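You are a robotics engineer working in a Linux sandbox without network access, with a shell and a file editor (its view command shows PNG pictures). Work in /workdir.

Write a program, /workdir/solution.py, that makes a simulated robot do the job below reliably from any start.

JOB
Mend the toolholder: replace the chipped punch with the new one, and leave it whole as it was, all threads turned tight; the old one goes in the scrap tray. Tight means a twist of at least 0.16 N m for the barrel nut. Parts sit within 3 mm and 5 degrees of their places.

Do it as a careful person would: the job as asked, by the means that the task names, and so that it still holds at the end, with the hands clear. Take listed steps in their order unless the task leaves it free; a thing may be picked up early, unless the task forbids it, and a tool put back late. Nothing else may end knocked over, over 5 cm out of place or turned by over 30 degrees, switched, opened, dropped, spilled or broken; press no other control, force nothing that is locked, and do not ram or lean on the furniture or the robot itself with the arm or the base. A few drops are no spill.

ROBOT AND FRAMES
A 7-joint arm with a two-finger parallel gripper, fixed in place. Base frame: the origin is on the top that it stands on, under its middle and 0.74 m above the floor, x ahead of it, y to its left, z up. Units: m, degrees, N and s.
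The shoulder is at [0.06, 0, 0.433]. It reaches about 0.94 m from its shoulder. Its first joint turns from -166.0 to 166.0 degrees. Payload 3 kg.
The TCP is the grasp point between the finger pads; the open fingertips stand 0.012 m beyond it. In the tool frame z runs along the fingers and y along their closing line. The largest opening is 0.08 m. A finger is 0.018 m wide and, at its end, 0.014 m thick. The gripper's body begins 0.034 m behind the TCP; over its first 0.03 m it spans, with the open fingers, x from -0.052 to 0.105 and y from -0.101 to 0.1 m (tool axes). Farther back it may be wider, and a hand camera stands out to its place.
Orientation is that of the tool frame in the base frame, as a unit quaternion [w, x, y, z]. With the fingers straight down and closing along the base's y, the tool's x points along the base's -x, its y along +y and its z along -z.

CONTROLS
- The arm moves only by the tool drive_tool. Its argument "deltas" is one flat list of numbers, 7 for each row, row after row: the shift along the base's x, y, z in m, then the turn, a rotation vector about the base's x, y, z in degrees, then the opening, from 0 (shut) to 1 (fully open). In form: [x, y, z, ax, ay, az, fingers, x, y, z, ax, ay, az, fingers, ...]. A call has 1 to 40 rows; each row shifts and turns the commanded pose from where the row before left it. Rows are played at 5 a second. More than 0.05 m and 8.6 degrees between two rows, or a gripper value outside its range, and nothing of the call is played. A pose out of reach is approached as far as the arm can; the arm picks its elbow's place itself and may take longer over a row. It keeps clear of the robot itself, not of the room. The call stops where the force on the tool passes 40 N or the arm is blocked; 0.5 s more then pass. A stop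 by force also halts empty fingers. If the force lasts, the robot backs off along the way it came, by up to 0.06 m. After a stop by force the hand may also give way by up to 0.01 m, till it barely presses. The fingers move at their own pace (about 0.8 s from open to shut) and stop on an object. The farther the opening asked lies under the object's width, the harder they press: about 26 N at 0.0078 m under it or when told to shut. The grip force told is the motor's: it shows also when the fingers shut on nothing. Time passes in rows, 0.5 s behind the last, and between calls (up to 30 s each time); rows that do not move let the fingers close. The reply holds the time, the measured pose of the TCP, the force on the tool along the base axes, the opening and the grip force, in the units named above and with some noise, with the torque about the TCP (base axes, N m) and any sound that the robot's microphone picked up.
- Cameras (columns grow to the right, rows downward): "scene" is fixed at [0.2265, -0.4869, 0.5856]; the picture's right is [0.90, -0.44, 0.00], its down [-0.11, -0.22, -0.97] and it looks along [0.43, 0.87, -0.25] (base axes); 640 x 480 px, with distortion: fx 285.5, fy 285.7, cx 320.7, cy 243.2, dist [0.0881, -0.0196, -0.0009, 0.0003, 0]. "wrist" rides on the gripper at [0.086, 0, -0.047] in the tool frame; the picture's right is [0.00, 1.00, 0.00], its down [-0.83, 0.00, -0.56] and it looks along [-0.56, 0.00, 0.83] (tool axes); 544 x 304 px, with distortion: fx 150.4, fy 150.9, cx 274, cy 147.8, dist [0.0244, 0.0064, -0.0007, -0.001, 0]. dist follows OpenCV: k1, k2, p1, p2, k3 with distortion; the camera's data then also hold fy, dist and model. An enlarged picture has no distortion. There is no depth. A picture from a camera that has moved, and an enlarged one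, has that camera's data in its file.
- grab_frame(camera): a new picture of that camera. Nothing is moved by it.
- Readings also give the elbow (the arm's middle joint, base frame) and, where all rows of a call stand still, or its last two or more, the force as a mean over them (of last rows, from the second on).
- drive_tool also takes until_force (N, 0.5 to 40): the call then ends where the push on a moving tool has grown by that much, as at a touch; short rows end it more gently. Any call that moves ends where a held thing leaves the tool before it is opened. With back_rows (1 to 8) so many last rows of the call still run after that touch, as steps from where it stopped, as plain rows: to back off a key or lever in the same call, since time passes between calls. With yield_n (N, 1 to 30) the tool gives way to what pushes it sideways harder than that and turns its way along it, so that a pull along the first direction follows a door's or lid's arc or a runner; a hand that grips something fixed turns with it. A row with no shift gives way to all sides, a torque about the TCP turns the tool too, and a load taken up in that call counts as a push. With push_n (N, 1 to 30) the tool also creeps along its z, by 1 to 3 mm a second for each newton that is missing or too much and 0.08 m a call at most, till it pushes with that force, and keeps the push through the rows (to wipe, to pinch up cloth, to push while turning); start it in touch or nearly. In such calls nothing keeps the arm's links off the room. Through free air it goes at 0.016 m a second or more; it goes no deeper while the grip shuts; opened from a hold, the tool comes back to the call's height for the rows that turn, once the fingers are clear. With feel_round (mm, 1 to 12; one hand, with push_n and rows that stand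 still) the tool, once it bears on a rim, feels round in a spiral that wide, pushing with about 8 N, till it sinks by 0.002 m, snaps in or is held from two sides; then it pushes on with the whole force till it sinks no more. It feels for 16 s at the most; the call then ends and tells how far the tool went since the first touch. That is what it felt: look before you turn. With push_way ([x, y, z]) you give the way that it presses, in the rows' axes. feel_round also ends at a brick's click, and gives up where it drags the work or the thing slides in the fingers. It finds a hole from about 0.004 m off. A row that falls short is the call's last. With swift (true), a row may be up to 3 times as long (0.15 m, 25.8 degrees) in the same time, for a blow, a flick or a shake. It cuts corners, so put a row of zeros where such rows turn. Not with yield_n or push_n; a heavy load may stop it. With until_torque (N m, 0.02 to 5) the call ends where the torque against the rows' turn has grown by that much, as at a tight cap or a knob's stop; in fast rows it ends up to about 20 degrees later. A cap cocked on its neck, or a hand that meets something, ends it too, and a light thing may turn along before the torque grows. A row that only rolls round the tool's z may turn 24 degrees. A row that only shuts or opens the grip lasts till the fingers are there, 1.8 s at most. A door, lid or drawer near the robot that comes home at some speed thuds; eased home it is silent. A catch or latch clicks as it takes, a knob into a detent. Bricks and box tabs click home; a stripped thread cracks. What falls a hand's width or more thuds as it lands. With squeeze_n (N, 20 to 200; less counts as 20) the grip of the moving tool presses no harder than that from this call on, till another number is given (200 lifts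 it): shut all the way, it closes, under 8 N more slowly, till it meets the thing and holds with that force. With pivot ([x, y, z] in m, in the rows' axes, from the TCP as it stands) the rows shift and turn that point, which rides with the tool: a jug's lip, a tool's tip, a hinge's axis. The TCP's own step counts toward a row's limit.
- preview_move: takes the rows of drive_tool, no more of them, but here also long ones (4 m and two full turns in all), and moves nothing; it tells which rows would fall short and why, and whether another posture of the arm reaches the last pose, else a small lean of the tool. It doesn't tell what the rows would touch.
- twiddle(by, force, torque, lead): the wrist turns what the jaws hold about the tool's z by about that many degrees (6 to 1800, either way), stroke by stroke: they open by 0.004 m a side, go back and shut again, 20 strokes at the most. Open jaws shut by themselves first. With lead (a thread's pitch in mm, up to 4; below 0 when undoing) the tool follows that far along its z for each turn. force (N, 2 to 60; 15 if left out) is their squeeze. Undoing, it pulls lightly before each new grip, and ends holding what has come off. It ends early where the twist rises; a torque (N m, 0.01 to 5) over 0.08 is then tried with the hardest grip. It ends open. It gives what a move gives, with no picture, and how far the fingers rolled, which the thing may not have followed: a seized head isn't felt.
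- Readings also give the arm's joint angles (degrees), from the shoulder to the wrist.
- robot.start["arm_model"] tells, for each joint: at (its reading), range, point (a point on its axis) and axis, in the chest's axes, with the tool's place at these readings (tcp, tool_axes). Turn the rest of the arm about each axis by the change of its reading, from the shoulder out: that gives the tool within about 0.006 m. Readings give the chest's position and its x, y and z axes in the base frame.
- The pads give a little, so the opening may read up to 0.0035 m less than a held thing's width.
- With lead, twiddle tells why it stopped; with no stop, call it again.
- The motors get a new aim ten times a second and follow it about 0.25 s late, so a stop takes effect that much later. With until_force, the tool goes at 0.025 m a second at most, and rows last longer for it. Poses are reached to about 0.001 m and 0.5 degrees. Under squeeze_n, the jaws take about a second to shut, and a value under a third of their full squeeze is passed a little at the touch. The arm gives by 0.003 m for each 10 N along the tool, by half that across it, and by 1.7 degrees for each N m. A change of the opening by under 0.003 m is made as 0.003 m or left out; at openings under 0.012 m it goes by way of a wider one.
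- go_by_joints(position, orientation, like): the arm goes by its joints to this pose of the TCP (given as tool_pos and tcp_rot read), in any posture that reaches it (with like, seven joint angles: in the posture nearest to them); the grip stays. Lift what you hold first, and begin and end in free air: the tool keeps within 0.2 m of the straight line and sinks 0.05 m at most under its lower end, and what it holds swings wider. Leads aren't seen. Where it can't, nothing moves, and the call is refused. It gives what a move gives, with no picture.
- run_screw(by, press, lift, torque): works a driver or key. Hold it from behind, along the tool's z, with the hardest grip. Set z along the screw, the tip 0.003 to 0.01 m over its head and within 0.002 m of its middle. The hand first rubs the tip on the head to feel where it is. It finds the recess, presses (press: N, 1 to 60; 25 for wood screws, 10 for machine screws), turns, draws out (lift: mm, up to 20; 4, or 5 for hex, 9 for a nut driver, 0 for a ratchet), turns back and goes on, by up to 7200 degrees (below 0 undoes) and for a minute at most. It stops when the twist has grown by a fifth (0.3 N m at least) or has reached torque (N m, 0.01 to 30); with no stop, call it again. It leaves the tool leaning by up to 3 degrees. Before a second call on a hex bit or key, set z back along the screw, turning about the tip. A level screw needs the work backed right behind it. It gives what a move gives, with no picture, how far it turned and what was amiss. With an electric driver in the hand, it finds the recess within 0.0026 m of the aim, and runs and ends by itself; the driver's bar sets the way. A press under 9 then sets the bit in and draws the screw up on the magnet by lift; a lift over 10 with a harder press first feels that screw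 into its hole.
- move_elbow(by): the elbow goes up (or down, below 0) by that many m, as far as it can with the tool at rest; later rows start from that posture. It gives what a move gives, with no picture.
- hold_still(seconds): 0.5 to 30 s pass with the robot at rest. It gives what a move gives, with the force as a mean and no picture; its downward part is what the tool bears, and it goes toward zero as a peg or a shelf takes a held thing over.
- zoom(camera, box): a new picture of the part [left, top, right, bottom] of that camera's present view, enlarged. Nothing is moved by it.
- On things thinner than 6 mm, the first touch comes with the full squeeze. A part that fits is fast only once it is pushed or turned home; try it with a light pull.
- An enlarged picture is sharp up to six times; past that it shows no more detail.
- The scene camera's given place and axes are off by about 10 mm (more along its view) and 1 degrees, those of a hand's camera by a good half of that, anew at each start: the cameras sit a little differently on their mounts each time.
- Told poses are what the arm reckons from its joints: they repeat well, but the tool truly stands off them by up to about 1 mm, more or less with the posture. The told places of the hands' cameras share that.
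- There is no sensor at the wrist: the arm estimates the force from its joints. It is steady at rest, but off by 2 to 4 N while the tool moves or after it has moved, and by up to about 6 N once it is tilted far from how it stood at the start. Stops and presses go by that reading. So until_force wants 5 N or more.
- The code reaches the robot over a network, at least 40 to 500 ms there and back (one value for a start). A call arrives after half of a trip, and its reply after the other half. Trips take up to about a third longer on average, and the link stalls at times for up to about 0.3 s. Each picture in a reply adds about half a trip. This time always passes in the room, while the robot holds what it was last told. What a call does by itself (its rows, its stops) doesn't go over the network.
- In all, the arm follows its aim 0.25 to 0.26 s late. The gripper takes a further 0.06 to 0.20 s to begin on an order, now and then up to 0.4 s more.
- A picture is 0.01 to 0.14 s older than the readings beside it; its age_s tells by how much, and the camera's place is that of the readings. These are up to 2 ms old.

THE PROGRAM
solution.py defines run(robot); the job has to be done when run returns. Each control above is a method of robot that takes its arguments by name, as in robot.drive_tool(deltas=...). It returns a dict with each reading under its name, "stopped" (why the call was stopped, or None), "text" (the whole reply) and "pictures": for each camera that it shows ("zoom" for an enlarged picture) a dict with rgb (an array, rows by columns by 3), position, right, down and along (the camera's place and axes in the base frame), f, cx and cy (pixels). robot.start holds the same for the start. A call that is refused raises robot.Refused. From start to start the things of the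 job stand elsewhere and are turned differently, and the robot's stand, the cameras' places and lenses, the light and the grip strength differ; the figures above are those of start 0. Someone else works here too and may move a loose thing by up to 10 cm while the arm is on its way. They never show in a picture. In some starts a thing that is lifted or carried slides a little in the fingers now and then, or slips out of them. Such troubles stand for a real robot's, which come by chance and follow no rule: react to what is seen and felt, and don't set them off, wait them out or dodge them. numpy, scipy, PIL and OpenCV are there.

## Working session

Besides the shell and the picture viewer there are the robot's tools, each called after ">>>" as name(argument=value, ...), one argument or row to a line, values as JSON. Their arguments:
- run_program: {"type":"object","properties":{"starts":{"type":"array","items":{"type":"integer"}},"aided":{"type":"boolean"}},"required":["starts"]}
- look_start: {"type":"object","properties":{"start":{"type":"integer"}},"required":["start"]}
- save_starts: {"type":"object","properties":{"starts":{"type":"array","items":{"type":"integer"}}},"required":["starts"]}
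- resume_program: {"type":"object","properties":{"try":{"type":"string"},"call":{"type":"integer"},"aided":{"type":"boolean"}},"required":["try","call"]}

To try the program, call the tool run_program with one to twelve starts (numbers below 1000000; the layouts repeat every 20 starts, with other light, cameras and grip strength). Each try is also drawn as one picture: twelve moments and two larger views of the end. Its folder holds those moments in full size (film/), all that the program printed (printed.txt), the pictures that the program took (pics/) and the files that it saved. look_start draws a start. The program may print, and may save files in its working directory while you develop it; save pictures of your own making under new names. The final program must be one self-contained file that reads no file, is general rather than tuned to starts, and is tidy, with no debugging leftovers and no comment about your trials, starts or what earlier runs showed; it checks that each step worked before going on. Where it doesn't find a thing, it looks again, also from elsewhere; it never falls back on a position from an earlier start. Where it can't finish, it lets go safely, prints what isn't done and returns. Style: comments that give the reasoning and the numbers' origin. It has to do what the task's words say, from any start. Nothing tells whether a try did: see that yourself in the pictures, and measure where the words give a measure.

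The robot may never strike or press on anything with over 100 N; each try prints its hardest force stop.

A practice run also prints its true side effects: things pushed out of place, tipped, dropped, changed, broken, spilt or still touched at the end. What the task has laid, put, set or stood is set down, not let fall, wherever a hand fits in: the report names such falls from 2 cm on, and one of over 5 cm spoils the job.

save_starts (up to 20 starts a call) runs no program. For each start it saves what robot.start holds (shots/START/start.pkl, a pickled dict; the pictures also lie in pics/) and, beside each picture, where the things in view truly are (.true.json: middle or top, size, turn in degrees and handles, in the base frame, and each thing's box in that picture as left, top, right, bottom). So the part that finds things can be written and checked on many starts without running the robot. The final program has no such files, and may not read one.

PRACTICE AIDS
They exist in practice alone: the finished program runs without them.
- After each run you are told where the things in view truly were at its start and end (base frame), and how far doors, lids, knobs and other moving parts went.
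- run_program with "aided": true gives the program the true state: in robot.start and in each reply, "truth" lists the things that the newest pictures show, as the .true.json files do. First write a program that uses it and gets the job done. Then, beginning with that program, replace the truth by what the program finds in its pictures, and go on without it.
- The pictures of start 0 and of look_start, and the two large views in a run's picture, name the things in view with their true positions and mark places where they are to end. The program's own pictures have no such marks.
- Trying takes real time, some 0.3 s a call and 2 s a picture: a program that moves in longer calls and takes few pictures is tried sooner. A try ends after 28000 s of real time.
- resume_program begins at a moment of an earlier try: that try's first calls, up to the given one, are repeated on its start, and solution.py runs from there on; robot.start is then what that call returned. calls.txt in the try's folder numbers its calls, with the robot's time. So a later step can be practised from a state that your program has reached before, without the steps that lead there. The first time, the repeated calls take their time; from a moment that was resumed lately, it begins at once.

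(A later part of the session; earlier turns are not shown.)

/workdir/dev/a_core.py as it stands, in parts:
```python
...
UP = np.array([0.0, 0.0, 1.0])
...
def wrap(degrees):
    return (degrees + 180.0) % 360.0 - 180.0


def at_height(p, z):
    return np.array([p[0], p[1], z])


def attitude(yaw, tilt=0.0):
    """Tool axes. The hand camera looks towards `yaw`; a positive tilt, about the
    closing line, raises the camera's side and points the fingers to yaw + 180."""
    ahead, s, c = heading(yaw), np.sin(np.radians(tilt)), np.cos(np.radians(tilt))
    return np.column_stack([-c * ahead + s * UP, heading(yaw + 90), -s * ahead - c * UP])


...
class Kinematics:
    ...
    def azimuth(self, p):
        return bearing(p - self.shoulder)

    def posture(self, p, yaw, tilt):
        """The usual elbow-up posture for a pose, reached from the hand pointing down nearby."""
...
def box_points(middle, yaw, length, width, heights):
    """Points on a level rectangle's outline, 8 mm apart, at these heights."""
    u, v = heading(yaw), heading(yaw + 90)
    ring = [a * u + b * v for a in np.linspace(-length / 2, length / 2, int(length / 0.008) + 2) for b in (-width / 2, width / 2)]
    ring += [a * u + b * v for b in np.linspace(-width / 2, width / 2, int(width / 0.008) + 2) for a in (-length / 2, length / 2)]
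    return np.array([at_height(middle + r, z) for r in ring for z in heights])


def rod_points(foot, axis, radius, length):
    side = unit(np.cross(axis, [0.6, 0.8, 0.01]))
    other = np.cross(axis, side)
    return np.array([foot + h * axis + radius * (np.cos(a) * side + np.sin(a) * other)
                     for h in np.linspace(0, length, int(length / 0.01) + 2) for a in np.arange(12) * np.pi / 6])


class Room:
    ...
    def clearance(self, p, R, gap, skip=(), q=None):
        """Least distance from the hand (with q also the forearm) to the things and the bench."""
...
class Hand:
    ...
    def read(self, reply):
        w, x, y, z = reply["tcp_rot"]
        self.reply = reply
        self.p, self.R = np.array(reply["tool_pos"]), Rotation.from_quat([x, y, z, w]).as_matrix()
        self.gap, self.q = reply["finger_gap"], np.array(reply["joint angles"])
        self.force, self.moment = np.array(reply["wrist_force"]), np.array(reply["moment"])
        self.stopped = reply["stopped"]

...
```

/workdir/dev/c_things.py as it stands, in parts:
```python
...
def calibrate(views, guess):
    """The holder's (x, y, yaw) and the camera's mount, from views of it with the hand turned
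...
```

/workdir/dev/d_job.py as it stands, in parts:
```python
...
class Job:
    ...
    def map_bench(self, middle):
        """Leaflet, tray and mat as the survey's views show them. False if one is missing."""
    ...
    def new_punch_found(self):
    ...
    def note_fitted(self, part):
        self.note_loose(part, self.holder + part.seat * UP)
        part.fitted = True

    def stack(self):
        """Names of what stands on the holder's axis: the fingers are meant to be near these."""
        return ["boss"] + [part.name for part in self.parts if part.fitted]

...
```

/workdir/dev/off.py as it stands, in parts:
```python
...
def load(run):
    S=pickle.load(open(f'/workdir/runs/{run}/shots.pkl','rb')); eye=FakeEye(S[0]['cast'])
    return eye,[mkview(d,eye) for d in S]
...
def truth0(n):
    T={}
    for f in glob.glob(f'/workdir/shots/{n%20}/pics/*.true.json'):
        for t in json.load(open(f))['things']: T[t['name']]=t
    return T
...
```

```bash
cd /workdir && cat dev/d_job.py
```

```text
# ---------------------------------------------------------------- the job

SURE = 0.42  # likeness: parts in their place give 0.55 and more, chance about 0.25
CARRY = PUNCH_TIP + 0.014  # whatever is carried stays above this
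TIGHT = 0.16


class Job:
    def __init__(self, robot):
        self.hand = Hand(robot)
        self.eye = Eye(robot, self.hand)
        self.room = self.hand.room
        self.parts = toolholder_parts()
        self.nut, self.nose, self.spring, self.collar, self.old, self.new = self.parts
        self.held = None  # the part in the fingers,
        self.held_foot, self.lean = None, 0.0  # its foot in tool axes, the tilt that holds it upright

    # ------------------------------------------------------------ finding the work

    def survey(self):
        """Finds mat, leaflet, tray, holder and new punch from above the leaflet's height."""
        hand, eye = self.hand, self.eye
        hand.move(at_height(hand.p, 0.42), opening=FULL_GAP)
        az, around = hand.kinematics.azimuth(hand.p), []
        for turn in (-55, 45, 145):
            hand.move(yaw=az + turn)
            around.append(keep("pan", eye.look()))
        grid = ground_grid(hand.p, 0.7, 0.005)
        mat = largest_patch(ndimage.binary_opening(share_of_views(around, grid, is_mat) > 0.5, iterations=3))
        if not mat.any():
            raise Trouble("no work mat in sight")
        focus, tray = grid[mat].mean(0), find_tray(around, grid[mat].mean(0), 0.5)
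        focus = focus if tray is None else (focus + at_height(tray, 0)) / 2
        az, self.wide, self.near = hand.kinematics.azimuth(focus), [], []
        for turns, back in (((70, 15, -40), 0.1), ((-10, 45, 110), 0.03), ((95, 55, 0), 0.18)):
            for turn in turns:
                hand.move(at_height(focus, 0.35) - back * heading(az + turn), az + turn)
                self.wide.append(keep("wide", eye.look()))
                self.near.append(keep("near", eye.look_at(ground_grid(focus, 0.13, 0.13).reshape(-1, 3))))
            if self.holder_found(focus) and self.new_punch_found():
                return
        raise Trouble("holder, tray or new punch not found")

    def map_bench(self, middle):
        """Leaflet, tray and mat as the survey's views show them. False if one is missing."""
        leaflet, tray = find_leaflet(self.wide, middle), find_tray(self.wide, middle, 0.4)
        if leaflet is None or tray is None:
            return False
        self.leaflet = leaflet
        sheet = np.array([(x, 0.134 * up, 0.265 * up) for x in np.linspace(-0.21, 0.21, 29) for up in np.linspace(0, 1, 21)])
        self.room.things["leaflet"] = at_height(leaflet, 0) + sheet @ frame(UP, leaflet[2]).T
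        self.note_tray(tray)
        self.grid = ground_grid(middle, 0.55, 0.005)
        self.mat = largest_patch(ndimage.binary_opening(share_of_views(self.wide, self.grid, is_mat) > 0.5, iterations=2))
        self.off_mat = ndimage.distance_transform_edt(~self.mat) * 0.005
        # Whatever is beside the mat and is not bare bench counts as 0.1 m high.
        strange = ndimage.binary_opening(share_of_views(self.wide, self.grid, is_bare) < 0.3, iterations=2)
        strange &= ~behind_leaflet(leaflet, self.grid, 0.03) & (np.linalg.norm(self.grid - at_height(tray, 0), axis=2) > 0.11)
        strange &= ~ndimage.binary_dilation(ndimage.binary_fill_holes(ndimage.binary_closing(self.mat, iterations=8)))
        rim = (strange & ~ndimage.binary_erosion(strange) & (self.off_mat < 0.2))
        self.room.things["beyond"] = np.vstack([self.grid[rim][::3] + z * UP for z in (0.02, 0.06, 0.1)])
        return True

    def holder_found(self, focus):
        """Finds the holder, looks at it closely and calibrates the camera on it."""
        hand, eye = self.hand, self.eye
        if self.nut.fitted:
            return True
        if not self.map_bench(focus):
            return False
        allowed = (self.off_mat < 0.06) & ~behind_leaflet(self.leaflet, self.grid, 0.03)
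        for guess in holder_candidates(self.near, self.grid, allowed)[:2]:
            place, views = at_height(guess, 0), []
            self.facing = hand.kinematics.azimuth(place) + 45
            for turn, height in ((0, 0.20), (-75, 0.14), (0, 0.14), (75, 0.14)):
                hand.travel(place + height * UP, self.facing + turn, 0, height)
                views.append(keep("cal", eye.look_at(rod_points(place, UP, 0.04, 0.1))))
            holder, eye.mount = calibrate(views, guess)
            matches = [edge_match(v, WHOLE_HOLDER, *flat(holder)[:2], 0.7)[0] for v in views]
            note("holder", holder, eye.mount, matches)
            if min(matches) > 0.3:
                eye.doubt, self.holder, self.holder_yaw = 0.002, at_height(holder, 0), holder[2]
                self.room.things["plate"] = box_points(self.holder, holder[2], 0.104, 0.058, [0.01, 0.02])
                self.room.things["boss"] = rod_points(self.holder, UP, 0.021, 0.039)
                for part in self.parts[:5]:
                    self.note_fitted(part)
                return self.map_bench(self.holder)
            eye.mount = np.zeros(6)
        return False

    def new_punch_found(self):
        grid = ground_grid(self.holder, 0.35, 0.003, BLOCK_FLOOR)
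        allowed = ~behind_leaflet(self.leaflet, grid, 0.02) & (np.linalg.norm(grid - self.holder, axis=2) > 0.05)
        for foot in standing_candidates(self.wide + self.near, self.new, grid, allowed)[:1]:
            self.note_loose(self.new, foot)
            self.note_block(self.wide + self.near)
            return True
        return False

    def note_tray(self, tray):
        self.tray = tray
        self.room.things["tray"] = box_points(tray, tray[2], 0.14, 0.085, [0.014, 0.028])
        note("tray", tray)

    def note_block(self, views):
        block = block_of(views, self.new.foot)
        self.room.things["block"] = box_points(block, block[2], 0.11, 0.056, [0.011, 0.022])
        note("block", block)

    def note_loose(self, part, foot, axis=UP):
        part.foot, part.axis, part.fitted = foot, axis, False
        self.room.things[part.name] = part.outline(foot, axis)

    def note_fitted(self, part):
        self.note_loose(part, self.holder + part.seat * UP)
        part.fitted = True

    def stack(self):
        """Names of what stands on the holder's axis: the fingers are meant to be near these."""
        return ["boss"] + [part.name for part in self.parts if part.fitted]

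    def choose_parking(self):
        """A spot on the bare mat for each part. The last off is the first on again, so each
        only has to keep out of the hand's way for those that come off after it."""
        hand = self.hand
        spots = self.grid[::2, ::2][ndimage.binary_erosion(self.mat, iterations=8)[::2, ::2]]
        cost = np.linalg.norm(spots - self.holder, axis=1)
        for thing in (self.tray, self.new.foot):
            cost += 2 * np.maximum(0.2 - np.linalg.norm(spots - at_height(thing, 0), axis=1), 0)
        self.parking, poses = {}, []
        for part in (self.collar, self.spring, self.nose, self.nut):
            at_holder = [self.holder + (part.seat + part.grip) * UP]
            poses.append((at_holder[0], attitude(*self.plan(at_holder, part, self.stack()))))
            for spot in spots[np.argsort(cost)]:
                if any(np.linalg.norm(spot - other) < 0.065 for other in self.parking.values()):
                    continue
                alone = Room(hand.kinematics)
                alone.things[part.name] = part.outline(spot, UP)
                if min(alone.clearance(p, R, FULL_GAP / 2) for p, R in poses) < 0.0135:
                    continue
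                best = hand.best_attitude([spot + part.grip * UP], part.tilts, part.opening, yaws=range(0, 360, 20))
                if best is not None and best[0] > 0.0135:
                    self.parking[part] = spot
                    poses.append((spot + part.grip * UP, attitude(*best[1:])))
                    note("parking", part.name, spot, best)
                    break
            else:
                raise Trouble("no room on the mat for the " + part.name)

    # ------------------------------------------------------------ handling

    def plan(self, places, part, skip, tilts=None, yaws=None):
        """Yaw and tilt of the hand for handling the part at these places of the TCP."""
        best = self.hand.best_attitude(places, part.tilts if tilts is None else tilts, part.opening, skip, self.hand.yaw, yaws)
        if best is None:
            raise Trouble("no room for the hand at the " + part.name)
        return best[1:]

    def held_axis(self, lean=None):
        """The held part's axis in tool axes."""
        return attitude(0, self.lean if lean is None else lean)[2]

    def carry(self, p, yaw, tilt, opening=None):
        """Travels so high that fingertips and held part pass over the punch's tip."""
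        below = 0.016
        if self.held:
            points = self.held.outline(self.held_foot, self.held_axis())
            below = max(below, *(-(points @ attitude(0, t)[2]).min() for t in np.linspace(self.hand.tilt, tilt, 7)))
        self.hand.travel(p, yaw, tilt, CARRY + below, opening)

    def sight(self, part):
        """Looks closely where a loose part is thought to stand, and measures its place."""
        view = keep(part.name + " at", self.eye.look_at(part.outline(part.foot, UP), 0.008))
        spots = ground_grid(part.foot, 0.008, 0.5 * MM, part.foot[2]).reshape(-1, 3)
        guess = spots[np.argmax(edge_match(view, part.shape, spots, np.eye(3), 2.0))]
        foot = fit_edges([(view, part.shape, lambda x: (x, np.eye(3), None))], guess, [2 * MM, 2 * MM, 0.5 * MM])
        like = likeness(view, part, foot, UP)
        note("sight", part.name, foot, "moved", (foot - part.foot) * 1000, "like %.2f" % like)
        if like > SURE:
            self.note_loose(part, at_height(foot, part.foot[2]))
        return like > SURE

    def search(self, part):
        """Looks for a loose part around the place where it last was."""
        hand, views = self.hand, []
        middle = at_height(part.foot, 0)
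        az = hand.kinematics.azimuth(middle)
        for turn in (75, 15):
            hand.travel(middle + 0.26 * UP - 0.04 * heading(az + turn), az + turn, 0, 0.26, FULL_GAP)
            views.append(keep(part.name + " search", self.eye.look_at(ground_grid(middle, 0.13, 0.13).reshape(-1, 3))))
        grid = ground_grid(middle, 0.2, 0.003, part.foot[2])
        allowed = ~behind_leaflet(self.leaflet, grid, 0.005) & (np.linalg.norm(grid - self.holder, axis=2) > 0.03)
        for foot in standing_candidates(views, part, grid, allowed)[:1]:
            self.note_loose(part, foot)
            if part is self.new:
                self.note_block(views)
            return
        raise Trouble("the %s is not to be seen" % part.name)

    def seen_fitted(self, part):
        """Whether a close look from where the hand is shows the part in its place in the holder."""
        seat = self.holder + part.seat * UP
        view = keep(part.name + " fitted", self.eye.look_at(part.outline(seat, UP)))
        foot = fit_edges([(view, part.shape, lambda x: (x, np.eye(3), None))], seat, [0.5 * MM, 0.5 * MM, 2 * MM], (8, 5, 3, 2))
        like = likeness(view, part, foot, UP)
        note("fitted", part.name, (foot - seat) * 1000, "like %.2f" % like)
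        return like > 0.3 and np.linalg.norm(foot - seat) < 2.5 * MM

    def grip(self, part):
        """Goes down round a standing part and shuts the fingers on it."""
        hand = self.hand
        at, top = part.foot + part.grip * UP, PUNCH_TIP if part.fitted else part.foot[2] + part.shape.height
        yaw, tilt = self.plan([at], part, self.stack() if part.fitted else [part.name])
        self.carry(at_height(at, top + 0.032), yaw, tilt, part.opening)
        if not (self.seen_fitted(part) if part.fitted else self.sight(part)):
            return False
        at = part.foot + part.grip * UP
        hand.move(at_height(at, top + 0.018))
        if hand.move(at, step=0.005, until_force=10):
            hand.fingers(0.0, free=False)
            note("gripped", part.name, hand.gap, hand.reply["grip_force"], (hand.p - at) * 1000)
            if abs(hand.gap - part.width) < 3 * MM:
                self.held, self.held_foot, self.lean = part, (part.foot - hand.p) @ hand.R, tilt
                return True
            hand.fingers(part.opening)
        hand.move(at_height(hand.goal, top + 0.03), step=0.012)
        return False

    def lift(self):
        """Draws the gripped part straight up, out of the holder or off its place."""
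        hand, part = self.hand, self.held
        clear = CARRY if part.fitted and part is not self.old else part.foot[2] + 0.03
        done = hand.move(hand.goal + (clear - part.foot[2]) * UP, step=0.01, free=False)
        note("lifted", part.name, done, hand.stopped, hand.gap, hand.force)
        part.fitted = False
        self.room.things.pop(part.name)
        self.check_hold()

    def check_hold(self):
        """Measures anew how the part sits in the fingers, since it may slide."""
        hand, part = self.hand, self.held
        if abs(hand.gap - part.width) > 4 * MM:
            raise Trouble("the %s slipped out" % part.name)

        def place(x):
            return hand.p + hand.R @ x[:3], frame(hand.R @ self.held_axis(x[3])), None

        guess = np.r_[self.held_foot, self.lean]
        view = keep(part.name + " held", self.eye.look_at(part.outline(place(guess)[0], place(guess)[1][:, 2]), 0.005))
        x = fit_edges([(view, part.shape, place)], guess, [2 * MM, MM, 2 * MM, 3], (14, 8, 5, 3, 2))
        like = likeness(view, part, place(x)[0], place(x)[1][:, 2])
        note("held", part.name, "foot", x[:3] * 1000, "change", (x - guess) * [1000, 1000, 1000, 1], "like %.2f" % like, "gap", hand.gap)
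        if like > SURE:
            self.held_foot, self.lean = x[:3], float(x[3])

    def fetch(self, part):
        for _ in range(4):
            if self.grip(part):
                return self.lift()
            if not part.fitted:
                self.search(part)
        raise Trouble("the %s could not be gripped" % part.name)

    def foot_height(self):
        return (self.hand.p + self.hand.R @ self.held_foot)[2]

    def lower_to_touch(self, p):
        """Lowers the TCP to about p, where the held part should bear. True if it does so there.
        The pads hold about 15 N along the part, and the force reading errs by up to 4 N."""
        hand = self.hand
        if hand.move(p + 0.003 * UP, step=0.004, until_force=8, free=False):
            hand.move(p - 0.005 * UP, step=MM, until_force=5, free=False)
        note("touch", self.held.name, (hand.p - p) * 1000, hand.stopped, hand.force)
        return hand.p[2] < p[2] + 2.5 * MM

    def let_go(self, rise):
        hand, part = self.hand, self.held
        hand.fingers(part.opening, free=False)
        self.held = None
        hand.move(at_height(hand.goal, rise), step=0.02)

    def hover(self, foot, gap, skip):
        """Brings the held part, upright, to stand `gap` above this place of its foot, measured
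        there once more. Returns the place of the TCP that would put it down."""
        hand, part = self.hand, self.held
        for again in (False, True, True):
            yaw, tilt = self.plan(lambda yaw, tilt: [foot - attitude(yaw, tilt) @ self.held_foot], part, skip, [self.lean])
            p = foot - attitude(yaw, tilt) @ self.held_foot
            if again and abs(yaw - hand.yaw) < 10 and np.linalg.norm(p + gap * UP - hand.goal) < 0.01:
                hand.move(p + gap * UP, yaw, tilt)
                return p
            self.carry(p + gap * UP, yaw, tilt)
            self.check_hold()
        raise Trouble("the %s keeps sliding in the fingers" % part.name)

    def park(self):
        part = self.held
        spot = self.parking[part]
        if not self.lower_to_touch(self.hover(spot, 0.012, [])):
            raise Trouble("something is in the way on the mat")
        self.let_go(part.shape.height + 0.032)
        self.note_loose(part, spot)
        self.sight(part)

    def put_on(self, seat):
        """Lowers the held part into the holder until its foot bears at this height."""
        hand, part = self.hand, self.held
        entry = self.collar.seat if part is self.new else PUNCH_TIP
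        for shift in [(0, 0), (0, 0), (1, 0), (-1, 0), (0, 1), (0, -1)]:
            foot = self.holder + seat * UP + 1.2 * MM * np.r_[shift, 0]
            if self.lower_to_touch(self.hover(foot, entry - seat + 0.01, self.stack())):
                return
            hand.move(hand.goal + (entry + 0.01 - self.foot_height()) * UP, step=0.008, free=False)
        raise Trouble("the %s does not go on" % part.name)

    def fit(self, part):
        self.fetch(part)
        self.put_on(part.seat)
        self.let_go(PUNCH_TIP + 0.032)
        self.note_fitted(part)
        if not self.seen_fitted(part):
            raise Trouble("the %s is not in its place" % part.name)

    def scrap(self):
        """Lays the chipped punch in the tray. It was gripped with the hand tilted, and tilting
        the other way brings it to within 25 degrees of level, its head on the tray's floor."""
        hand, eye = self.hand, self.eye

        def places(yaw, tilt):
            R = attitude(yaw, tilt)
            axis = R @ self.held_axis()
            foot = at_height(self.tray, 0.004 + 0.009 * np.hypot(*axis[:2])) - 0.04 * unit(at_height(axis, 0))
            return [foot - R @ self.held_foot + z * UP for z in (0, 0.06)]

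        for _ in range(4):
            tilts = [t for t in self.lean - np.array([78, 72, 66, 60]) if t > -32]
            yaws = [self.tray[2] + end + skew for end in (0, 180) for skew in (0, -12, 12, -24, 24)]
            yaw, tilt = self.plan(places, self.old, [], tilts, yaws)
            self.carry(places(yaw, tilt)[1], yaw, tilt)
            self.check_hold()
            tray = find_tray([keep("tray", eye.look())], self.tray, 0.22)
            if tray is None:
                raise Trouble("the tray is not to be seen")
            moved = np.linalg.norm(tray[:2] - self.tray[:2]) + MM * abs(wrap(2 * (tray[2] - self.tray[2]))) / 2
            self.note_tray(tray)
            if moved < 0.012:
                p = places(yaw, tilt)[0]
                hand.move(p + 0.03 * UP)
                if self.lower_to_touch(p):
                    self.let_go(0.14)
                    keep("tray after", eye.look())
                    return
        raise Trouble("the chipped punch could not be laid in the tray")

    # ------------------------------------------------------------ the thread

    def turn_nut(self, yaw, **options):
        """Turns the gripped nut with the hand, which follows the thread. Returns how far."""
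        hand = self.hand
        first, z = hand.yaw, hand.goal[2]
        yaws = np.linspace(first, yaw, int(abs(yaw - first) / 22.6) + 2)[1:]
        hand.play([(at_height(self.holder, z + PITCH * (y - first) / 360), y, 0.0, 0.0) for y in yaws], free=False, **options)
        if hand.stopped:
            hand.goal = at_height(self.holder, z + PITCH * (hand.yaw - first) / 360)
        return abs(hand.yaw - first)

    def regrip_nut(self, yaw):
        hand, p = self.hand, self.hand.goal
        yaws = np.linspace(hand.yaw, yaw, int(abs(yaw - hand.yaw) / 22.6) + 2)
        hand.play([(p, y, 0.0, self.nut.width + 0.011) for y in [*yaws, yaw]])
        hand.fingers(0.0, free=False)
        if abs(hand.gap - self.nut.width) > 3 * MM:
            raise Trouble("the nut is not between the fingers")

    def unscrew(self):
        """Half turns to the left; once the thread should be run out, a light pull tells."""
        hand, turned = self.hand, 0.0
        while turned < 3 * THREAD_TURN:
            self.regrip_nut(self.facing - 90)
            turned += self.turn_nut(self.facing + 90)
            note("unscrew", turned, hand.moment[2], hand.force, hand.stopped)
            if turned > THREAD_TURN:
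                p = hand.goal
                if hand.move(p + 0.006 * UP, step=0.002, until_force=8, free=False):
                    self.nut.foot = self.holder + (self.nut.seat + PITCH * THREAD_TURN / 360 + 0.006) * UP
                    self.held_foot = (self.nut.foot - hand.p) @ hand.R
                    return
                hand.move(p, free=False)
        raise Trouble("the barrel nut does not come off")

    def twist(self, steps):
        """Readings of the twist while tightening by small steps. One errs by 0.09 N m and
        stays so at rest, so only readings with a move between them can be averaged."""
        readings = []
        for _ in range(steps):
            self.turn_nut(self.hand.yaw - 2)
            readings.append(self.hand.moment[2])
        return readings

    def tighten(self):
        """Half turns to the right till the twist stands clearly above TIGHT. The pads slip at
        about twice that, which keeps the thread from harm."""
        hand, turned, idle = self.hand, 0.0, None
        while turned < 1.7 * THREAD_TURN:
            if hand.yaw < self.facing - 60:
                self.regrip_nut(self.facing + 90)
            turned += self.turn_nut(self.facing - 90, until_torque=0.3)
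            note("tighten", turned, hand.moment[2], hand.force, hand.stopped)
            if idle is None:
                # The joints' own friction shows in the reading while the nut still runs freely.
                idle = np.mean(self.twist(10))
                turned += 20
            elif hand.stopped or hand.moment[2] > idle + 0.1:
                readings = self.twist(4)
                if np.mean(readings) > idle + 0.1:
                    readings += self.twist(8)
                turned += 2 * len(readings)
                note("twist", turned, idle, np.mean(readings), readings)
                if len(readings) > 4 and np.mean(readings) - idle > TIGHT + 0.04:
                    return np.mean(readings) - idle
        raise Trouble("the barrel nut does not come tight")

    # ------------------------------------------------------------ the whole

    def mend(self):
        self.survey()
        self.choose_parking()
        if not self.grip(self.nut):
            raise Trouble("the nut could not be gripped")
        self.unscrew()
        self.lift()
        self.park()
        for part in (self.nose, self.spring, self.collar):
            self.fetch(part)
            self.park()
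        self.fetch(self.old)
        self.scrap()
        for part in (self.new, self.collar, self.spring, self.nose):
            self.fit(part)
        self.fetch(self.nut)
        self.put_on(self.nut.seat + PITCH * THREAD_TURN / 360)
        twist = self.tighten()
        self.let_go(PUNCH_TIP + 0.032)
        self.note_fitted(self.nut)
        if not self.seen_fitted(self.nut):
            raise Trouble("the nut is not down")
        self.hand.move(at_height(self.hand.goal, 0.25), opening=FULL_GAP)
        print("Done; nut tightened with %.2f N m." % twist)


def run(robot):
    job = Job(robot)
    try:
        job.mend()
    except Trouble as trouble:
        print("Not done:", trouble)
```

```bash
cd /workdir && cat dev/rec.py dev/off.py; cat /tmp/v3.py
```

```text
# ---- dev recording
import pickle, sys, traceback
np.set_printoptions(precision=4, suppress=True, linewidth=250, legacy='1.25')
SHOTS=[]; TRUTH={}; LOGF=open('log.txt','w'); STATE=dict(t=0,n=0)
def log(*a): print(*a,file=LOGF,flush=True)
def note(*a): log('%3d %5.1f'%(STATE['n'],STATE['t']),*[('%.4g'%x if isinstance(x,float) else x[:50] if isinstance(x,str) else np.array(x) if isinstance(x,list) and x and isinstance(x[0],float) else x) for x in a])
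class Spy:
    def __init__(s,r): s._r=r; s.start=r.start; s.Refused=r.Refused; s.upd(r.start); 'wrist' in r.start['pictures'] or s.start['pictures'].update(s.grab_frame(camera='wrist')['pictures'])
    def upd(s,r):
        STATE['t']=r.get('clock',STATE['t'])
        if r.get('sound'): note('SOUND',r['sound'])
        if r.get('stopped') and 'changed by as much' not in r['stopped'] and 'torque grew' not in r['stopped']: log('      STOP',STATE,r['stopped'],r.get('finger_gap'),r.get('tool_pos'))
        for t in r.get('truth') or []:
            o=TRUTH.get(t['name'])
            if o and 'centre' in t and t['name'] in('scrap tray','punch block','leaflet') and np.linalg.norm(np.subtract(o['centre'],t['centre']))>0.002: log('      MOVED',STATE,t['name'],o['centre'],o['yaw'],t['centre'],t['yaw'])
            TRUTH[t['name']]=t
    def __getattr__(s,n):
        f=getattr(s._r,n)
        def g(**k):
            STATE['n']+=1; r=f(**k); s.upd(r); return r
        return g
def raw(v):
    d={k:x for k,x in v.__dict__.items() if k not in('eye','tone','ink','fields')}; d['rgb']=np.round(d['rgb']*v.eye.cast).astype(np.uint8); d['cast']=v.eye.cast; d['mount']=v.eye.mount.copy(); return d
def keep(tag,v):
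    SHOTS.append(dict(raw(v),tag=tag,truth=dict(TRUTH),call=STATE['n']))
    for n,t in TRUTH.items():
        if tag.startswith(n): log('          truth',n,t['centre'],'tilt',t.get('tilt'),'yaw',t['yaw'])
    return v
def dump(): pickle.dump(SHOTS,open('shots.pkl','wb'))
_run=run
def run(robot):
    robot=Spy(robot)
    try: _run(robot)
    finally:
        try: keep('last',Eye(robot,Hand(robot)).look())
        except Exception: pass
        dump()
import pickle, glob, sys, time
from PIL import Image, ImageDraw
exec(open('/workdir/dev/a_core.py').read()); exec(open('/workdir/dev/b_vision.py').read()); exec(open('/workdir/dev/b2_fit.py').read()); exec(open('/workdir/dev/c_things.py').read())
np.set_printoptions(precision=4, suppress=True, linewidth=200)
class FakeEye:
    def __init__(s,cast): s.cast=cast; s.mount=np.zeros(6); s.doubt=0.008
def mkview(d,eye):
    pic=dict(position=d['told_p'],right=d['told_R'][:,0],down=d['told_R'][:,1],along=d['told_R'][:,2],f=d['focal'][0],fy=d['focal'][1],cx=d['centre'][0],cy=d['centre'][1],dist=d['dist'],rgb=d['rgb'])
    v=View(pic,eye,(d['tool_p'],d['tool_R'],d['gap'])); v.tag=d.get('tag'); v.truth=d.get('truth'); v.saved_mount=d.get('mount'); return v
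def load(run):
    S=pickle.load(open(f'/workdir/runs/{run}/shots.pkl','rb')); eye=FakeEye(S[0]['cast'])
    return eye,[mkview(d,eye) for d in S]
def img(v,scale=1):
    im=Image.fromarray(v.rgb.clip(0,255).astype(np.uint8)); im=im.resize((int(im.width*scale),int(im.height*scale)),Image.BICUBIC)
    ImageDraw.Draw(im).text((3,3),str(v.tag),fill=(255,255,0)); return im
def dots(im,uv,scale=1,col=(0,255,0),r=0):
    d=ImageDraw.Draw(im)
    for u,w in (np.reshape(uv,(-1,2))+0.5)*scale-0.5: d.ellipse([u-r,w-r,u+r,w+r],fill=col) if r else d.point((round(u),round(w)),fill=col)
def sheet(ims,cols,out='/tmp/a.png'):
    w=max(i.width for i in ims); h=max(i.height for i in ims); W=Image.new('RGB',(w*cols,h*(-(-len(ims)//cols))))
    for k,i in enumerate(ims): W.paste(i,(k%cols*w,k//cols*h))
    W.save(out)
def overlay(v,shape,origin,axes=None,scale=2,im=None,col=(0,255,0),px=4,screen=None):
    axes=np.eye(3) if axes is None else axes
    im=im or img(v,scale); l,n=visible_edges(v,shape,origin,axes,px,screen=screen); dots(im,v.project(origin+l@axes.T),scale,col,0.6 if scale>1.5 else 0); return im
def plate(l,w,c): 
    a,b=l/2,w/2; return [(a,b-c),(a-c,b),(c-a,b),(-a,b-c),(-a,c-b),(c-a,-b),(a-c,-b),(a,c-b)]
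import json
def load_survey(n):
    d=pickle.load(open(f'/workdir/runs/008_start{n}/survey.pkl','rb')); eye=FakeEye(d['cast'])
    return eye,{k:[mkview(x,eye) for x in d[k]] for k in ('pan','close','zoom')}
def truth0(n):
    T={}
    for f in glob.glob(f'/workdir/shots/{n%20}/pics/*.true.json'):
        for t in json.load(open(f))['things']: T[t['name']]=t
    return T
def note(*a): print(*a)
def keep(t,v): return v
exec(open('/workdir/dev/off.py').read())
import sys
eye,V=load(sys.argv[1]); want=sys.argv[3:]
print([v.tag for v in V])
sheet([img(v) for v in V if v.tag in want or not want],int(sys.argv[2]))
```

```bash
cd /workdir && ls runs | tail -20 && cat runs/016_start10/log.txt && cat runs/016_start5/log.txt | cut -c1-220 | head -90
```

```text
008_start1
008_start10
008_start12
008_start13
008_start14
008_start2
008_start5
008_start7
008_start9
009_start2
010_start2
011_start2
012_start2
013_start2
014_start2
015_start2
016_start10
016_start5
017_start5
018_start5
 16  20.7 tray [ 0.5798  0.3842 40.26  ]
 24  38.7 holder [ 0.5462  0.2839 -0.515 ] [-0.0041  0.002  -0.0075  0.0088  0.0134  0.01  ] [0.7789 0.7916 0.7581 0.8299]
 24  38.7 tray [ 0.5773  0.3837 36.8253]
 24  38.7 candidates new punch [(0.26, array([0.723, 0.33 ])), (0.02, array([0.184, 0.229])), (0.0, array([0.193, 0.129])), (0.02, array([0.739, 0.308])), (0.02, array([0.217, 0.078])), (0.04, array([0.679, 0.324])), (0.01, array([0.211, 0.049])), (0.03, array([0.751, 0.341]))]
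 24  38.7 block [  0.7458   0.3216 340.    ]
 16  19.8 tray [ 0.2251  0.7546 27.8493]
 24  37.1 holder [ 0.2536  0.658  44.4319] [ 0.0084  0.0026 -0.0048  0.0017 -0.0022 -0.0025] [0.7826 0.77   0.7882 0.8279]
 24  37.1 tray [ 0.2213  0.7567 28.3909]
 24  37.1 candidates new punch [(0.25, array([0.364, 0.805])), (0.03, array([-0.005,  0.32 ])), (0.03, array([-0.007,  0.317])), (0.02, array([0.032, 0.355])), (0.02, array([0.05, 0.37])), (0.02, array([0.308, 0.782])), 
 24  37.1 block [ 0.3808  0.8217 44.    ]
 24  37.1 parking punch collar [0.2536 0.558  0.    ] (0.016928932188134533, -40.000000000000014, 45)
 24  37.1 parking stripper spring [0.1836 0.558  0.    ] (0.019928932188134532, 180.0, 45)
 24  37.1 parking stripper nose [0.0836 0.608  0.    ] (0.031682095443363666, 140.0, 0)
 24  37.1 parking barrel nut [0.0036 0.658  0.    ] (0.014232274179171781, 140.0, 0)
          truth barrel nut [0.254, 0.658, 0.06] tilt 0 yaw 45.0
 26  41.3 fitted barrel nut [-0.1458 -0.2655 -0.4084] like 0.72
 29  46.5 gripped barrel nut 0.0416 45.3 [ 0.4208 -0.4993  0.    ]
 32  52.9 unscrew 180 -0.32 [5.3 0.6 0.4] None
 35  59.9 unscrew 360 -0.05 [ 3.4 -1.6 -1.1] None
 38  67.0 unscrew 540 -0.03 [1.5 3.9 1. ] None
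 41  73.2 unscrew 720 -0.17 [1.5 1.5 1.4] None
 44  80.0 unscrew 900 -0.15 [0.8 3.1 0.2] None
 47  86.3 unscrew 1080 -0.3 [2.8 2.2 0.4] None
 50  92.6 unscrew 1260 -0.24 [3.8 1.7 1.7] None
 52  97.1 lifted barrel nut True None 0.0416 [ 0.6  0.8 -4.1]
          truth barrel nut [0.253, 0.657, 0.154] tilt 0 yaw -131.0
 53  97.1 held barrel nut foot [-2.2229 -0.5138 50.4283] change [-2.8925 -0.4783  0.4304 -0.0397] like 0.84 gap 0.0416
          truth barrel nut [0.005, 0.659, 0.041] tilt 0 yaw -110.0
 55 101.1 held barrel nut foot [-1.5363 -0.9804 50.3666] change [ 0.6865 -0.4666 -0.0617 -1.2277] like 0.73 gap 0.0416
          truth barrel nut [0.002, 0.658, 0.042] tilt 1 yaw 70.0
 58 112.9 held barrel nut foot [-1.2274  0.6794 50.1924] change [ 0.309   1.6597 -0.1741  1.1947] like 0.77 gap 0.0416
 61 117.7 touch barrel nut [-0.1697  0.5265  0.0092] stopped in row 8: the force on the tool changed by [-0.5  0.9 -1.6]
          truth barrel nut [0.003, 0.658, 0.029] tilt 0 yaw 71.0
 64 119.9 sight barrel nut [ 0.0031  0.6585 -0.0003] moved [-0.493   0.5178 -0.3103] like 0.76
          truth stripper nose [0.254, 0.658, 0.088] tilt 0 yaw 45.0
 66 124.5 fitted stripper nose [-0.0106  0.3617 -0.2139] like 0.37
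 69 129.1 gripped stripper nose 0.0194 44.9 [ 0.4208 -0.5993  0.    ]
 70 131.0 lifted stripper nose True None 0.0194 [-0.2  0.6 -1. ]
          truth stripper nose [0.254, 0.657, 0.136] tilt 1 yaw 45.0
 71 131.0 held stripper nose foot [-0.3804  0.7276 18.9572] change [-0.1741 -0.0129  0.4587 -0.0579] like 0.75 gap 0.0194
          truth stripper nose [0.084, 0.607, 0.023] tilt 1 yaw 5.0
 73 134.8 held stripper nose foot [ 0.2985  0.4441 18.7914] change [ 0.6789 -0.2835 -0.1658  0.3915] like 0.52 gap 0.0194
 76 139.6 touch stripper nose [-0.6581  0.5672 -0.4894] stopped in row 8: the force on the tool changed by [-0.6  0.8  1.9]
          truth stripper nose [0.083, 0.608, 0.011] tilt 0 yaw 5.0
 79 141.8 sight stripper nose [ 0.0826  0.6087 -0.0005] moved [-0.9653  0.7455 -0.5004] like 0.50
          truth stripper spring [0.254, 0.657, 0.065] tilt 0 yaw 45.0
 81 145.3 fitted stripper spring [-0.2267 -0.587   0.1761] like 0.83
 84 150.9 gripped stripper spring 0.0253 45 [-0.0792  0.8007  0.6   ]
 85 153.4 lifted stripper spring True None 0.0253 [-1.3 -0.3 -0.2]
          truth stripper spring [0.254, 0.658, 0.136] tilt 0 yaw 44.0
 86 153.4 held stripper spring foot [-13.2093   0.5284  14.0105] change [ 0.5671  1.3244  0.0683 -0.0363] like 0.88 gap 0.0253
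          truth stripper spring [0.184, 0.557, 0.024] tilt 0 yaw -16.0
 88 157.8 held stripper spring foot [-13.6017  -0.2545  13.7262] change [-0.3924 -0.7829 -0.2842  0.1237] like 0.96 gap 0.0253
 91 162.3 touch stripper spring [-0.2497  0.1271  0.3764] stopped in row 8: the force on the tool changed by [-1.3 -0.3  1.9]
          truth stripper spring [0.184, 0.557, 0.012] tilt 0 yaw -16.0
 94 164.6 sight stripper spring [0.1831 0.5579 0.0001] moved [-0.5067 -0.1469  0.1107] like 0.94
          truth punch collar [0.254, 0.658, 0.046] tilt 0 yaw 45.0
 96 167.8 fitted punch collar [-0.118  -0.3098 -2.2949] like 0.60
 99 173.9 gripped punch collar 0.0293 45.6 [ 0.0208 -0.2993  0.2   ]
100 176.7 lifted punch collar True None 0.0293 [-2.9 -1.  -0.7]
          truth punch collar [0.254, 0.657, 0.132] tilt 0 yaw 46.0
101 176.7 held punch collar foot [-11.4633  -0.6714  11.5531] change [-0.1684 -0.88   -0.0621  0.4076] like 0.75 gap 0.0293
          truth punch collar [0.255, 0.557, 0.02] tilt 0 yaw 45.0
103 179.9 held punch collar foot [-14.6921  -1.0056  12.4779] change [-3.2288 -0.3341  0.9249  2.5612] like 0.80 gap 0.0293
106 184.8 touch punch collar [ 0.3159 -0.5812 -2.6674] stopped in row 9: the force on the tool changed by [-1.6  0.2  3.2]
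          truth punch collar [0.254, 0.558, 0.007] tilt 0 yaw 46.0
109 187.0 sight punch collar [0.2531 0.5589 0.0001] moved [-0.4673  0.858   0.0596] like 0.81
          truth chipped punch [0.254, 0.657, 0.071] tilt 0 yaw 42.0
111 190.1 fitted chipped punch [-0.1998  0.1871  0.1749] like 0.36
114 195.2 gripped chipped punch 0.011 45 [ 0.3208  0.1007 -0.1   ]
115 196.8 lifted chipped punch True None 0.011 [-1.9  0.2 -2.8]
          truth chipped punch [0.254, 0.657, 0.101] tilt 0 yaw 42.0
116 196.8 held chipped punch foot [-43.1295  -0.3482  25.0486] change [ 0.0766 -0.0783  0.0828  0.0965] like 0.67 gap 0.011
          truth chipped punch [0.225, 0.758, 0.09] tilt 66 yaw 95.0
118 201.8 held chipped punch foot [-44.0085   0.5192  25.1496] change [-0.879   0.8674  0.1011 -0.1164] like 0.52 gap 0.011
119 201.8 tray [ 0.2186  0.7609 28.296 ]
122 208.0 touch chipped punch [-0.0208  0.1801 -1.6043] stopped in row 10: the force on the tool changed b [-0.9  0.9  1.6]
```

```bash
cd /workdir && python3 - <<'E'
exec(open('dev/off.py').read())
for n in range(20):
    T=truth0(n)
    s=''
    for k in T:
        if k in('toolholder','toolholder base','barrel nut','scrap tray','punch block','new punch','leaflet'): 
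            c=T[k].get('centre'); s+=' %s %s %s|'%(k[:7],np.round(c[:2],3),round(T[k]['yaw']))
    print(n,s)
print(list(truth0(0)))
E
```

```text
0  new pun [0.196 0.582] 56| barrel  [0.148 0.481] 45| scrap t [0.294 0.514] 35|
1  new pun [0.303 0.801] 35| barrel  [0.219 0.622] 45| leaflet [0.112 0.875] 56| scrap t [0.383 0.66 ] 109|
2  new pun [0.294 0.747] 47| barrel  [0.184 0.587] 45| scrap t [0.378 0.601] 33|
3  new pun [0.266 0.743] 64| barrel  [0.184 0.587] 45| leaflet [-0.057  0.656] 50|
4  new pun [0.332 0.66 ] 18| barrel  [0.184 0.516] 45| scrap t [0.323 0.46 ] -99|
5  new pun [0.364 0.806] 45| barrel  [0.254 0.658] 45|
6  new pun [0.327 0.659] 58| barrel  [0.29  0.552] 45| scrap t [0.451 0.483] 44|
7  new pun [0.303 0.559] 35| barrel  [0.184 0.516] 45| scrap t [0.126 0.616] 10| leaflet [-0.021  0.734] 45|
8  new pun [0.316 0.786] 44| barrel  [0.219 0.622] 45| scrap t [0.396 0.704] 41| leaflet [0.096 0.839] 58| punch b [0.334 0.803] 44|
9  new pun [0.305 0.7  ] 40| barrel  [0.219 0.622] 45| punch b [0.323 0.716] 40|
10  new pun [0.722 0.333] -19| barrel  [0.545 0.285] 0| scrap t [0.579 0.392] 38| leaflet [0.537 0.596] 1| punch b [0.744 0.325] -19|
11  new pun [0.259 0.642] 42| barrel  [0.184 0.516] 45| scrap t [0.341 0.504] 31|
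12  new pun [0.398 0.629] 68| barrel  [0.219 0.552] 45| scrap t [0.136 0.602] -123|
13  new pun [0.456 0.725] 58| barrel  [0.254 0.587] 45|
14  new pun [0.23  0.665] 64| barrel  [0.219 0.552] 45| leaflet [-0.021  0.682] 45|
15  new pun [0.272 0.758] 39| barrel  [0.184 0.587] 45| scrap t [0.367 0.661] -113| punch b [0.29  0.773] 39| leaflet [0.007 0.745] 55|
16  new pun [0.196 0.73 ] 38| barrel  [0.184 0.587] 45| leaflet [-0.043  0.727] 43|
17  new pun [0.319 0.792] 62| barrel  [0.219 0.622] 45| scrap t [0.384 0.632] 14|
18  new pun [0.276 0.752] 61| barrel  [0.184 0.587] 45| scrap t [0.276 0.565] 43| leaflet [-0.051  0.728] 43|
19  new pun [0.285 0.754] 41| barrel  [0.184 0.587] 45| scrap t [0.342 0.614] 57|
['new punch', 'stripper nose', 'barrel nut', 'unit scrap', 'scrap tray']
```

```bash
cd /workdir && cat > dev/offjob.py <<'E'
exec(open('/workdir/dev/off.py').read()); exec(open('/workdir/dev/d_job.py').read())
class FR:
    def __init__(s,n): s.start=pickle.load(open(f'/workdir/shots/{n%20}/start.pkl','rb'))
def offjob(run,n):
    eye,V=load(run); job=Job(FR(n)); job.wide=[v for v in V if v.tag=='wide']; job.near=[v for v in V if v.tag=='near']
    cal=[v for v in V if v.tag=='cal'][-4:]
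    T=truth0(n); g=np.r_[T['barrel nut']['centre'][:2],T['barrel nut']['yaw']]
    holder,eye.mount=calibrate(cal,g); eye.doubt=0.002
    job.holder=at_height(holder,0); job.facing=job.hand.kinematics.azimuth(job.holder)+45
    job.room.things["plate"] = box_points(job.holder, holder[2], 0.104, 0.058, [0.01, 0.02])
    job.room.things["boss"] = rod_points(job.holder, UP, 0.021, 0.039)
    for p in job.parts[:5]: job.note_fitted(p)
    job.map_bench(job.holder); job.new_punch_found()
    return job,eye,V
E
cat > /tmp/t1.py <<'E'
exec(open('/workdir/dev/offjob.py').read())
job,eye,V=offjob('016_start10',10)
import matplotlib; matplotlib.use('Agg'); import matplotlib.pyplot as plt
plt.figure(figsize=(8,8))
plt.scatter(*job.grid[job.mat][:,:2].T,s=1,c='lightblue')
for k,v in job.room.things.items(): plt.scatter(v[:,0],v[:,1],s=2,label=k)
plt.legend(); plt.axis('equal'); plt.savefig('/tmp/a.png',dpi=80)
part=job.collar; p=job.holder+(part.seat+part.grip)*UP
for yaw in range(0,360,10):
    R=attitude(yaw,45)
    d={k:job.room.clearance(p,R,part.opening,[o for o in job.room.things if o!=k]) for k in job.room.things if k not in job.stack()}
    k=min(d,key=d.get); az=job.hand.kinematics.azimuth(p); y=az+45+wrap(yaw-az-45)
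    print(yaw,k,round(d[k],4),round(job.hand.kinematics.posture(p,y,45)[1],1))
E
python3 /tmp/t1.py
```

```text
tray [ 0.5772  0.3836 36.8285]
candidates new punch [(0.26, array([0.723, 0.33 ])), (0.02, array([0.184, 0.229])), (0.0, array([0.193, 0.129])), (0.02, array([0.739, 0.308])), (0.02, array([0.217, 0.078])), (0.04, array([0.679, 0.324])), (0.03, array([0.751, 0.341])), (0.0, array([ 0.184, -0.078]))]
block [  0.7458   0.3216 340.    ]Traceback (most recent call last):
  File "/tmp/t1.py", line 3, in <module>
    import matplotlib; matplotlib.use('Agg'); import matplotlib.pyplot as plt
    ^^^^^^^^^^^^^^^^^
ModuleNotFoundError: No module named 'matplotlib'
```

View /tmp/a.png

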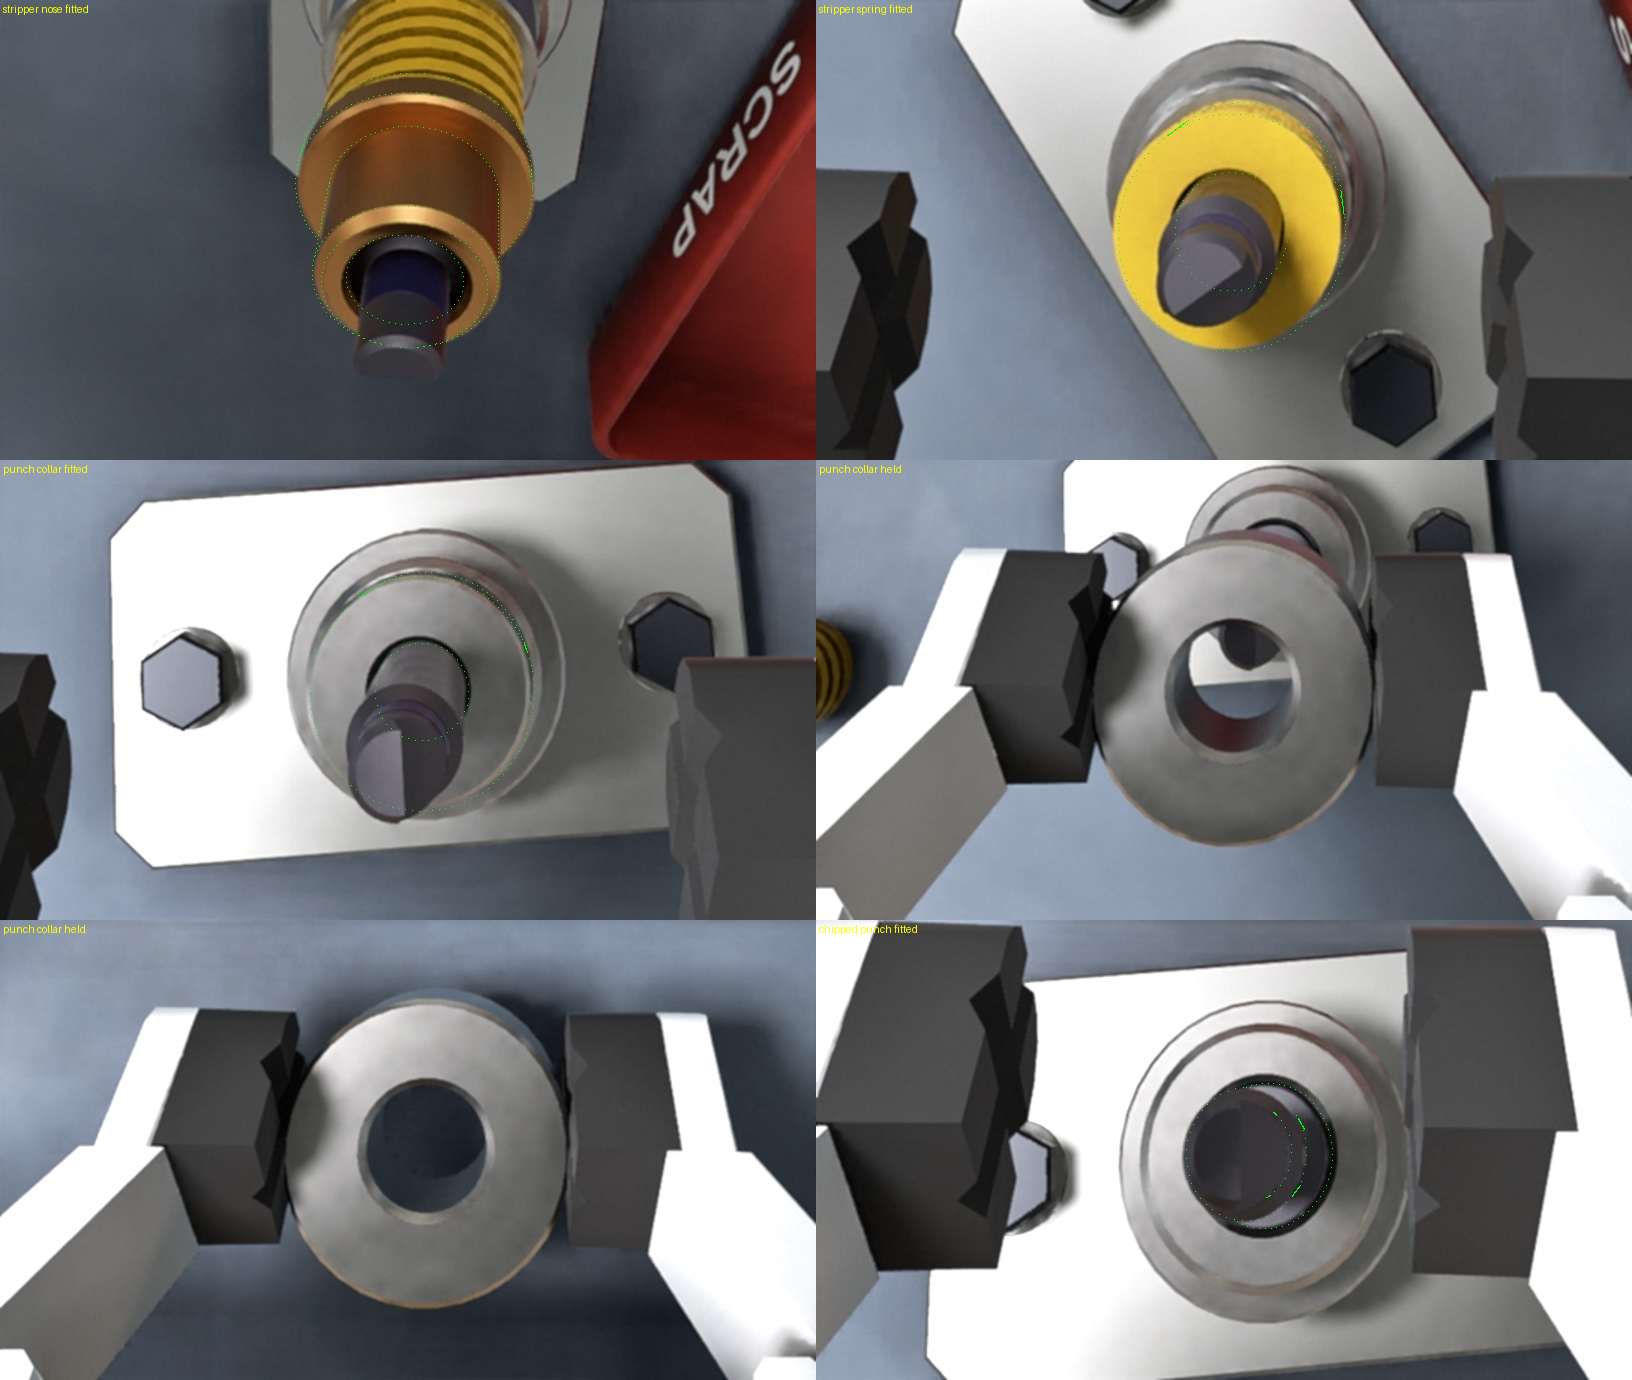

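```bash
cd /workdir && cat >> dev/offjob.py <<'E'
def plot(job,extra={},out='/tmp/a.png',S=900):
    im=Image.new('RGB',(S*3//4,S*3//4),'white'); d=ImageDraw.Draw(im); c=job.holder
    def px(p): p=np.atleast_2d(p); return np.column_stack([im.width/2+(p[:,0]-c[0])*S,im.height/2-(p[:,1]-c[1])*S])
    for u,v in px(job.grid[job.mat]): d.point((u,v),fill=(150,190,255))
    cols=['red','green','blue','orange','purple','brown','black','magenta','teal','gray','olive','navy','maroon','lime']
    for i,(k,v) in enumerate({**job.room.things,**extra}.items()):
        for u,w in px(v): d.ellipse([u-1,w-1,u+1,w+1],fill=cols[i%14])
        d.text((3,3+11*i),k,fill=cols[i%14])
    im.save(out); return im
E
cat > /tmp/t1.py <<'E'
exec(open('/workdir/dev/offjob.py').read())
job,eye,V=offjob('016_start10',10)
plot(job)
part=job.collar; p=job.holder+(part.seat+part.grip)*UP
for yaw in range(0,360,10):
    R=attitude(yaw,45)
    d={k:job.room.clearance(p,R,part.opening,[o for o in job.room.things if o!=k]) for k in job.room.things if k not in job.stack()}
    k=min(d,key=d.get); az=job.hand.kinematics.azimuth(p); y=az+45+wrap(yaw-az-45)
    print(yaw,k,round(d[k],4),round(job.hand.kinematics.posture(p,y,45)[1],1), end=' | ')
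E
python3 /tmp/t1.py
```

```text
tray [ 0.5772  0.3836 36.8285]
candidates new punch [(0.26, array([0.723, 0.33 ])), (0.02, array([0.184, 0.229])), (0.0, array([0.193, 0.129])), (0.02, array([0.739, 0.308])), (0.02, array([0.217, 0.078])), (0.04, array([0.679, 0.324])), (0.03, array([0.751, 0.341])), (0.0, array([ 0.184, -0.078]))]
block [  0.7458   0.3216 340.    ]
0 beyond -0.0023 35.9 | 10 beyond -0.0003 34.3 | 20 beyond 0.0022 33.2 | 30 beyond 0.0045 32.8 | 40 beyond 0.0016 33.1 | 50 beyond -0.0015 34.2 | 60 beyond -0.0018 35.8 | 70 beyond -0.0003 37.8 | 80 beyond -0.0031 39.9 | 90 beyond -0.0039 42.1 | 100 beyond -0.0035 44.2 | 110 beyond -0.0035 46.1 | 120 beyond -0.0001 47.7 | 130 beyond -0.0031 48.7 | 140 beyond -0.0053 49.1 | 150 beyond -0.0066 48.4 | 160 beyond -0.007 46.1 | 170 beyond -0.0065 46.6 | 180 beyond -0.0055 31.0 | 190 beyond -0.0056 17.7 | 200 beyond -0.0048 7.8 | 210 beyond -0.0044 2.8 | 220 beyond -0.0054 3.8 | 230 beyond -0.0055 10.1 | 240 beyond -0.0056 12.4 | 250 beyond -0.0051 17.4 | 260 beyond -0.0039 51.1 | 270 beyond -0.0023 52.7 | 280 beyond -0.0027 52.0 | 290 beyond -0.003 49.9 | 300 beyond -0.0044 48.4 | 310 beyond -0.0054 46.5 | 320 beyond -0.0055 44.5 | 330 beyond -0.0056 42.3 | 340 beyond -0.0051 40.1 | 350 beyond -0.0039 37.9 | 
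```

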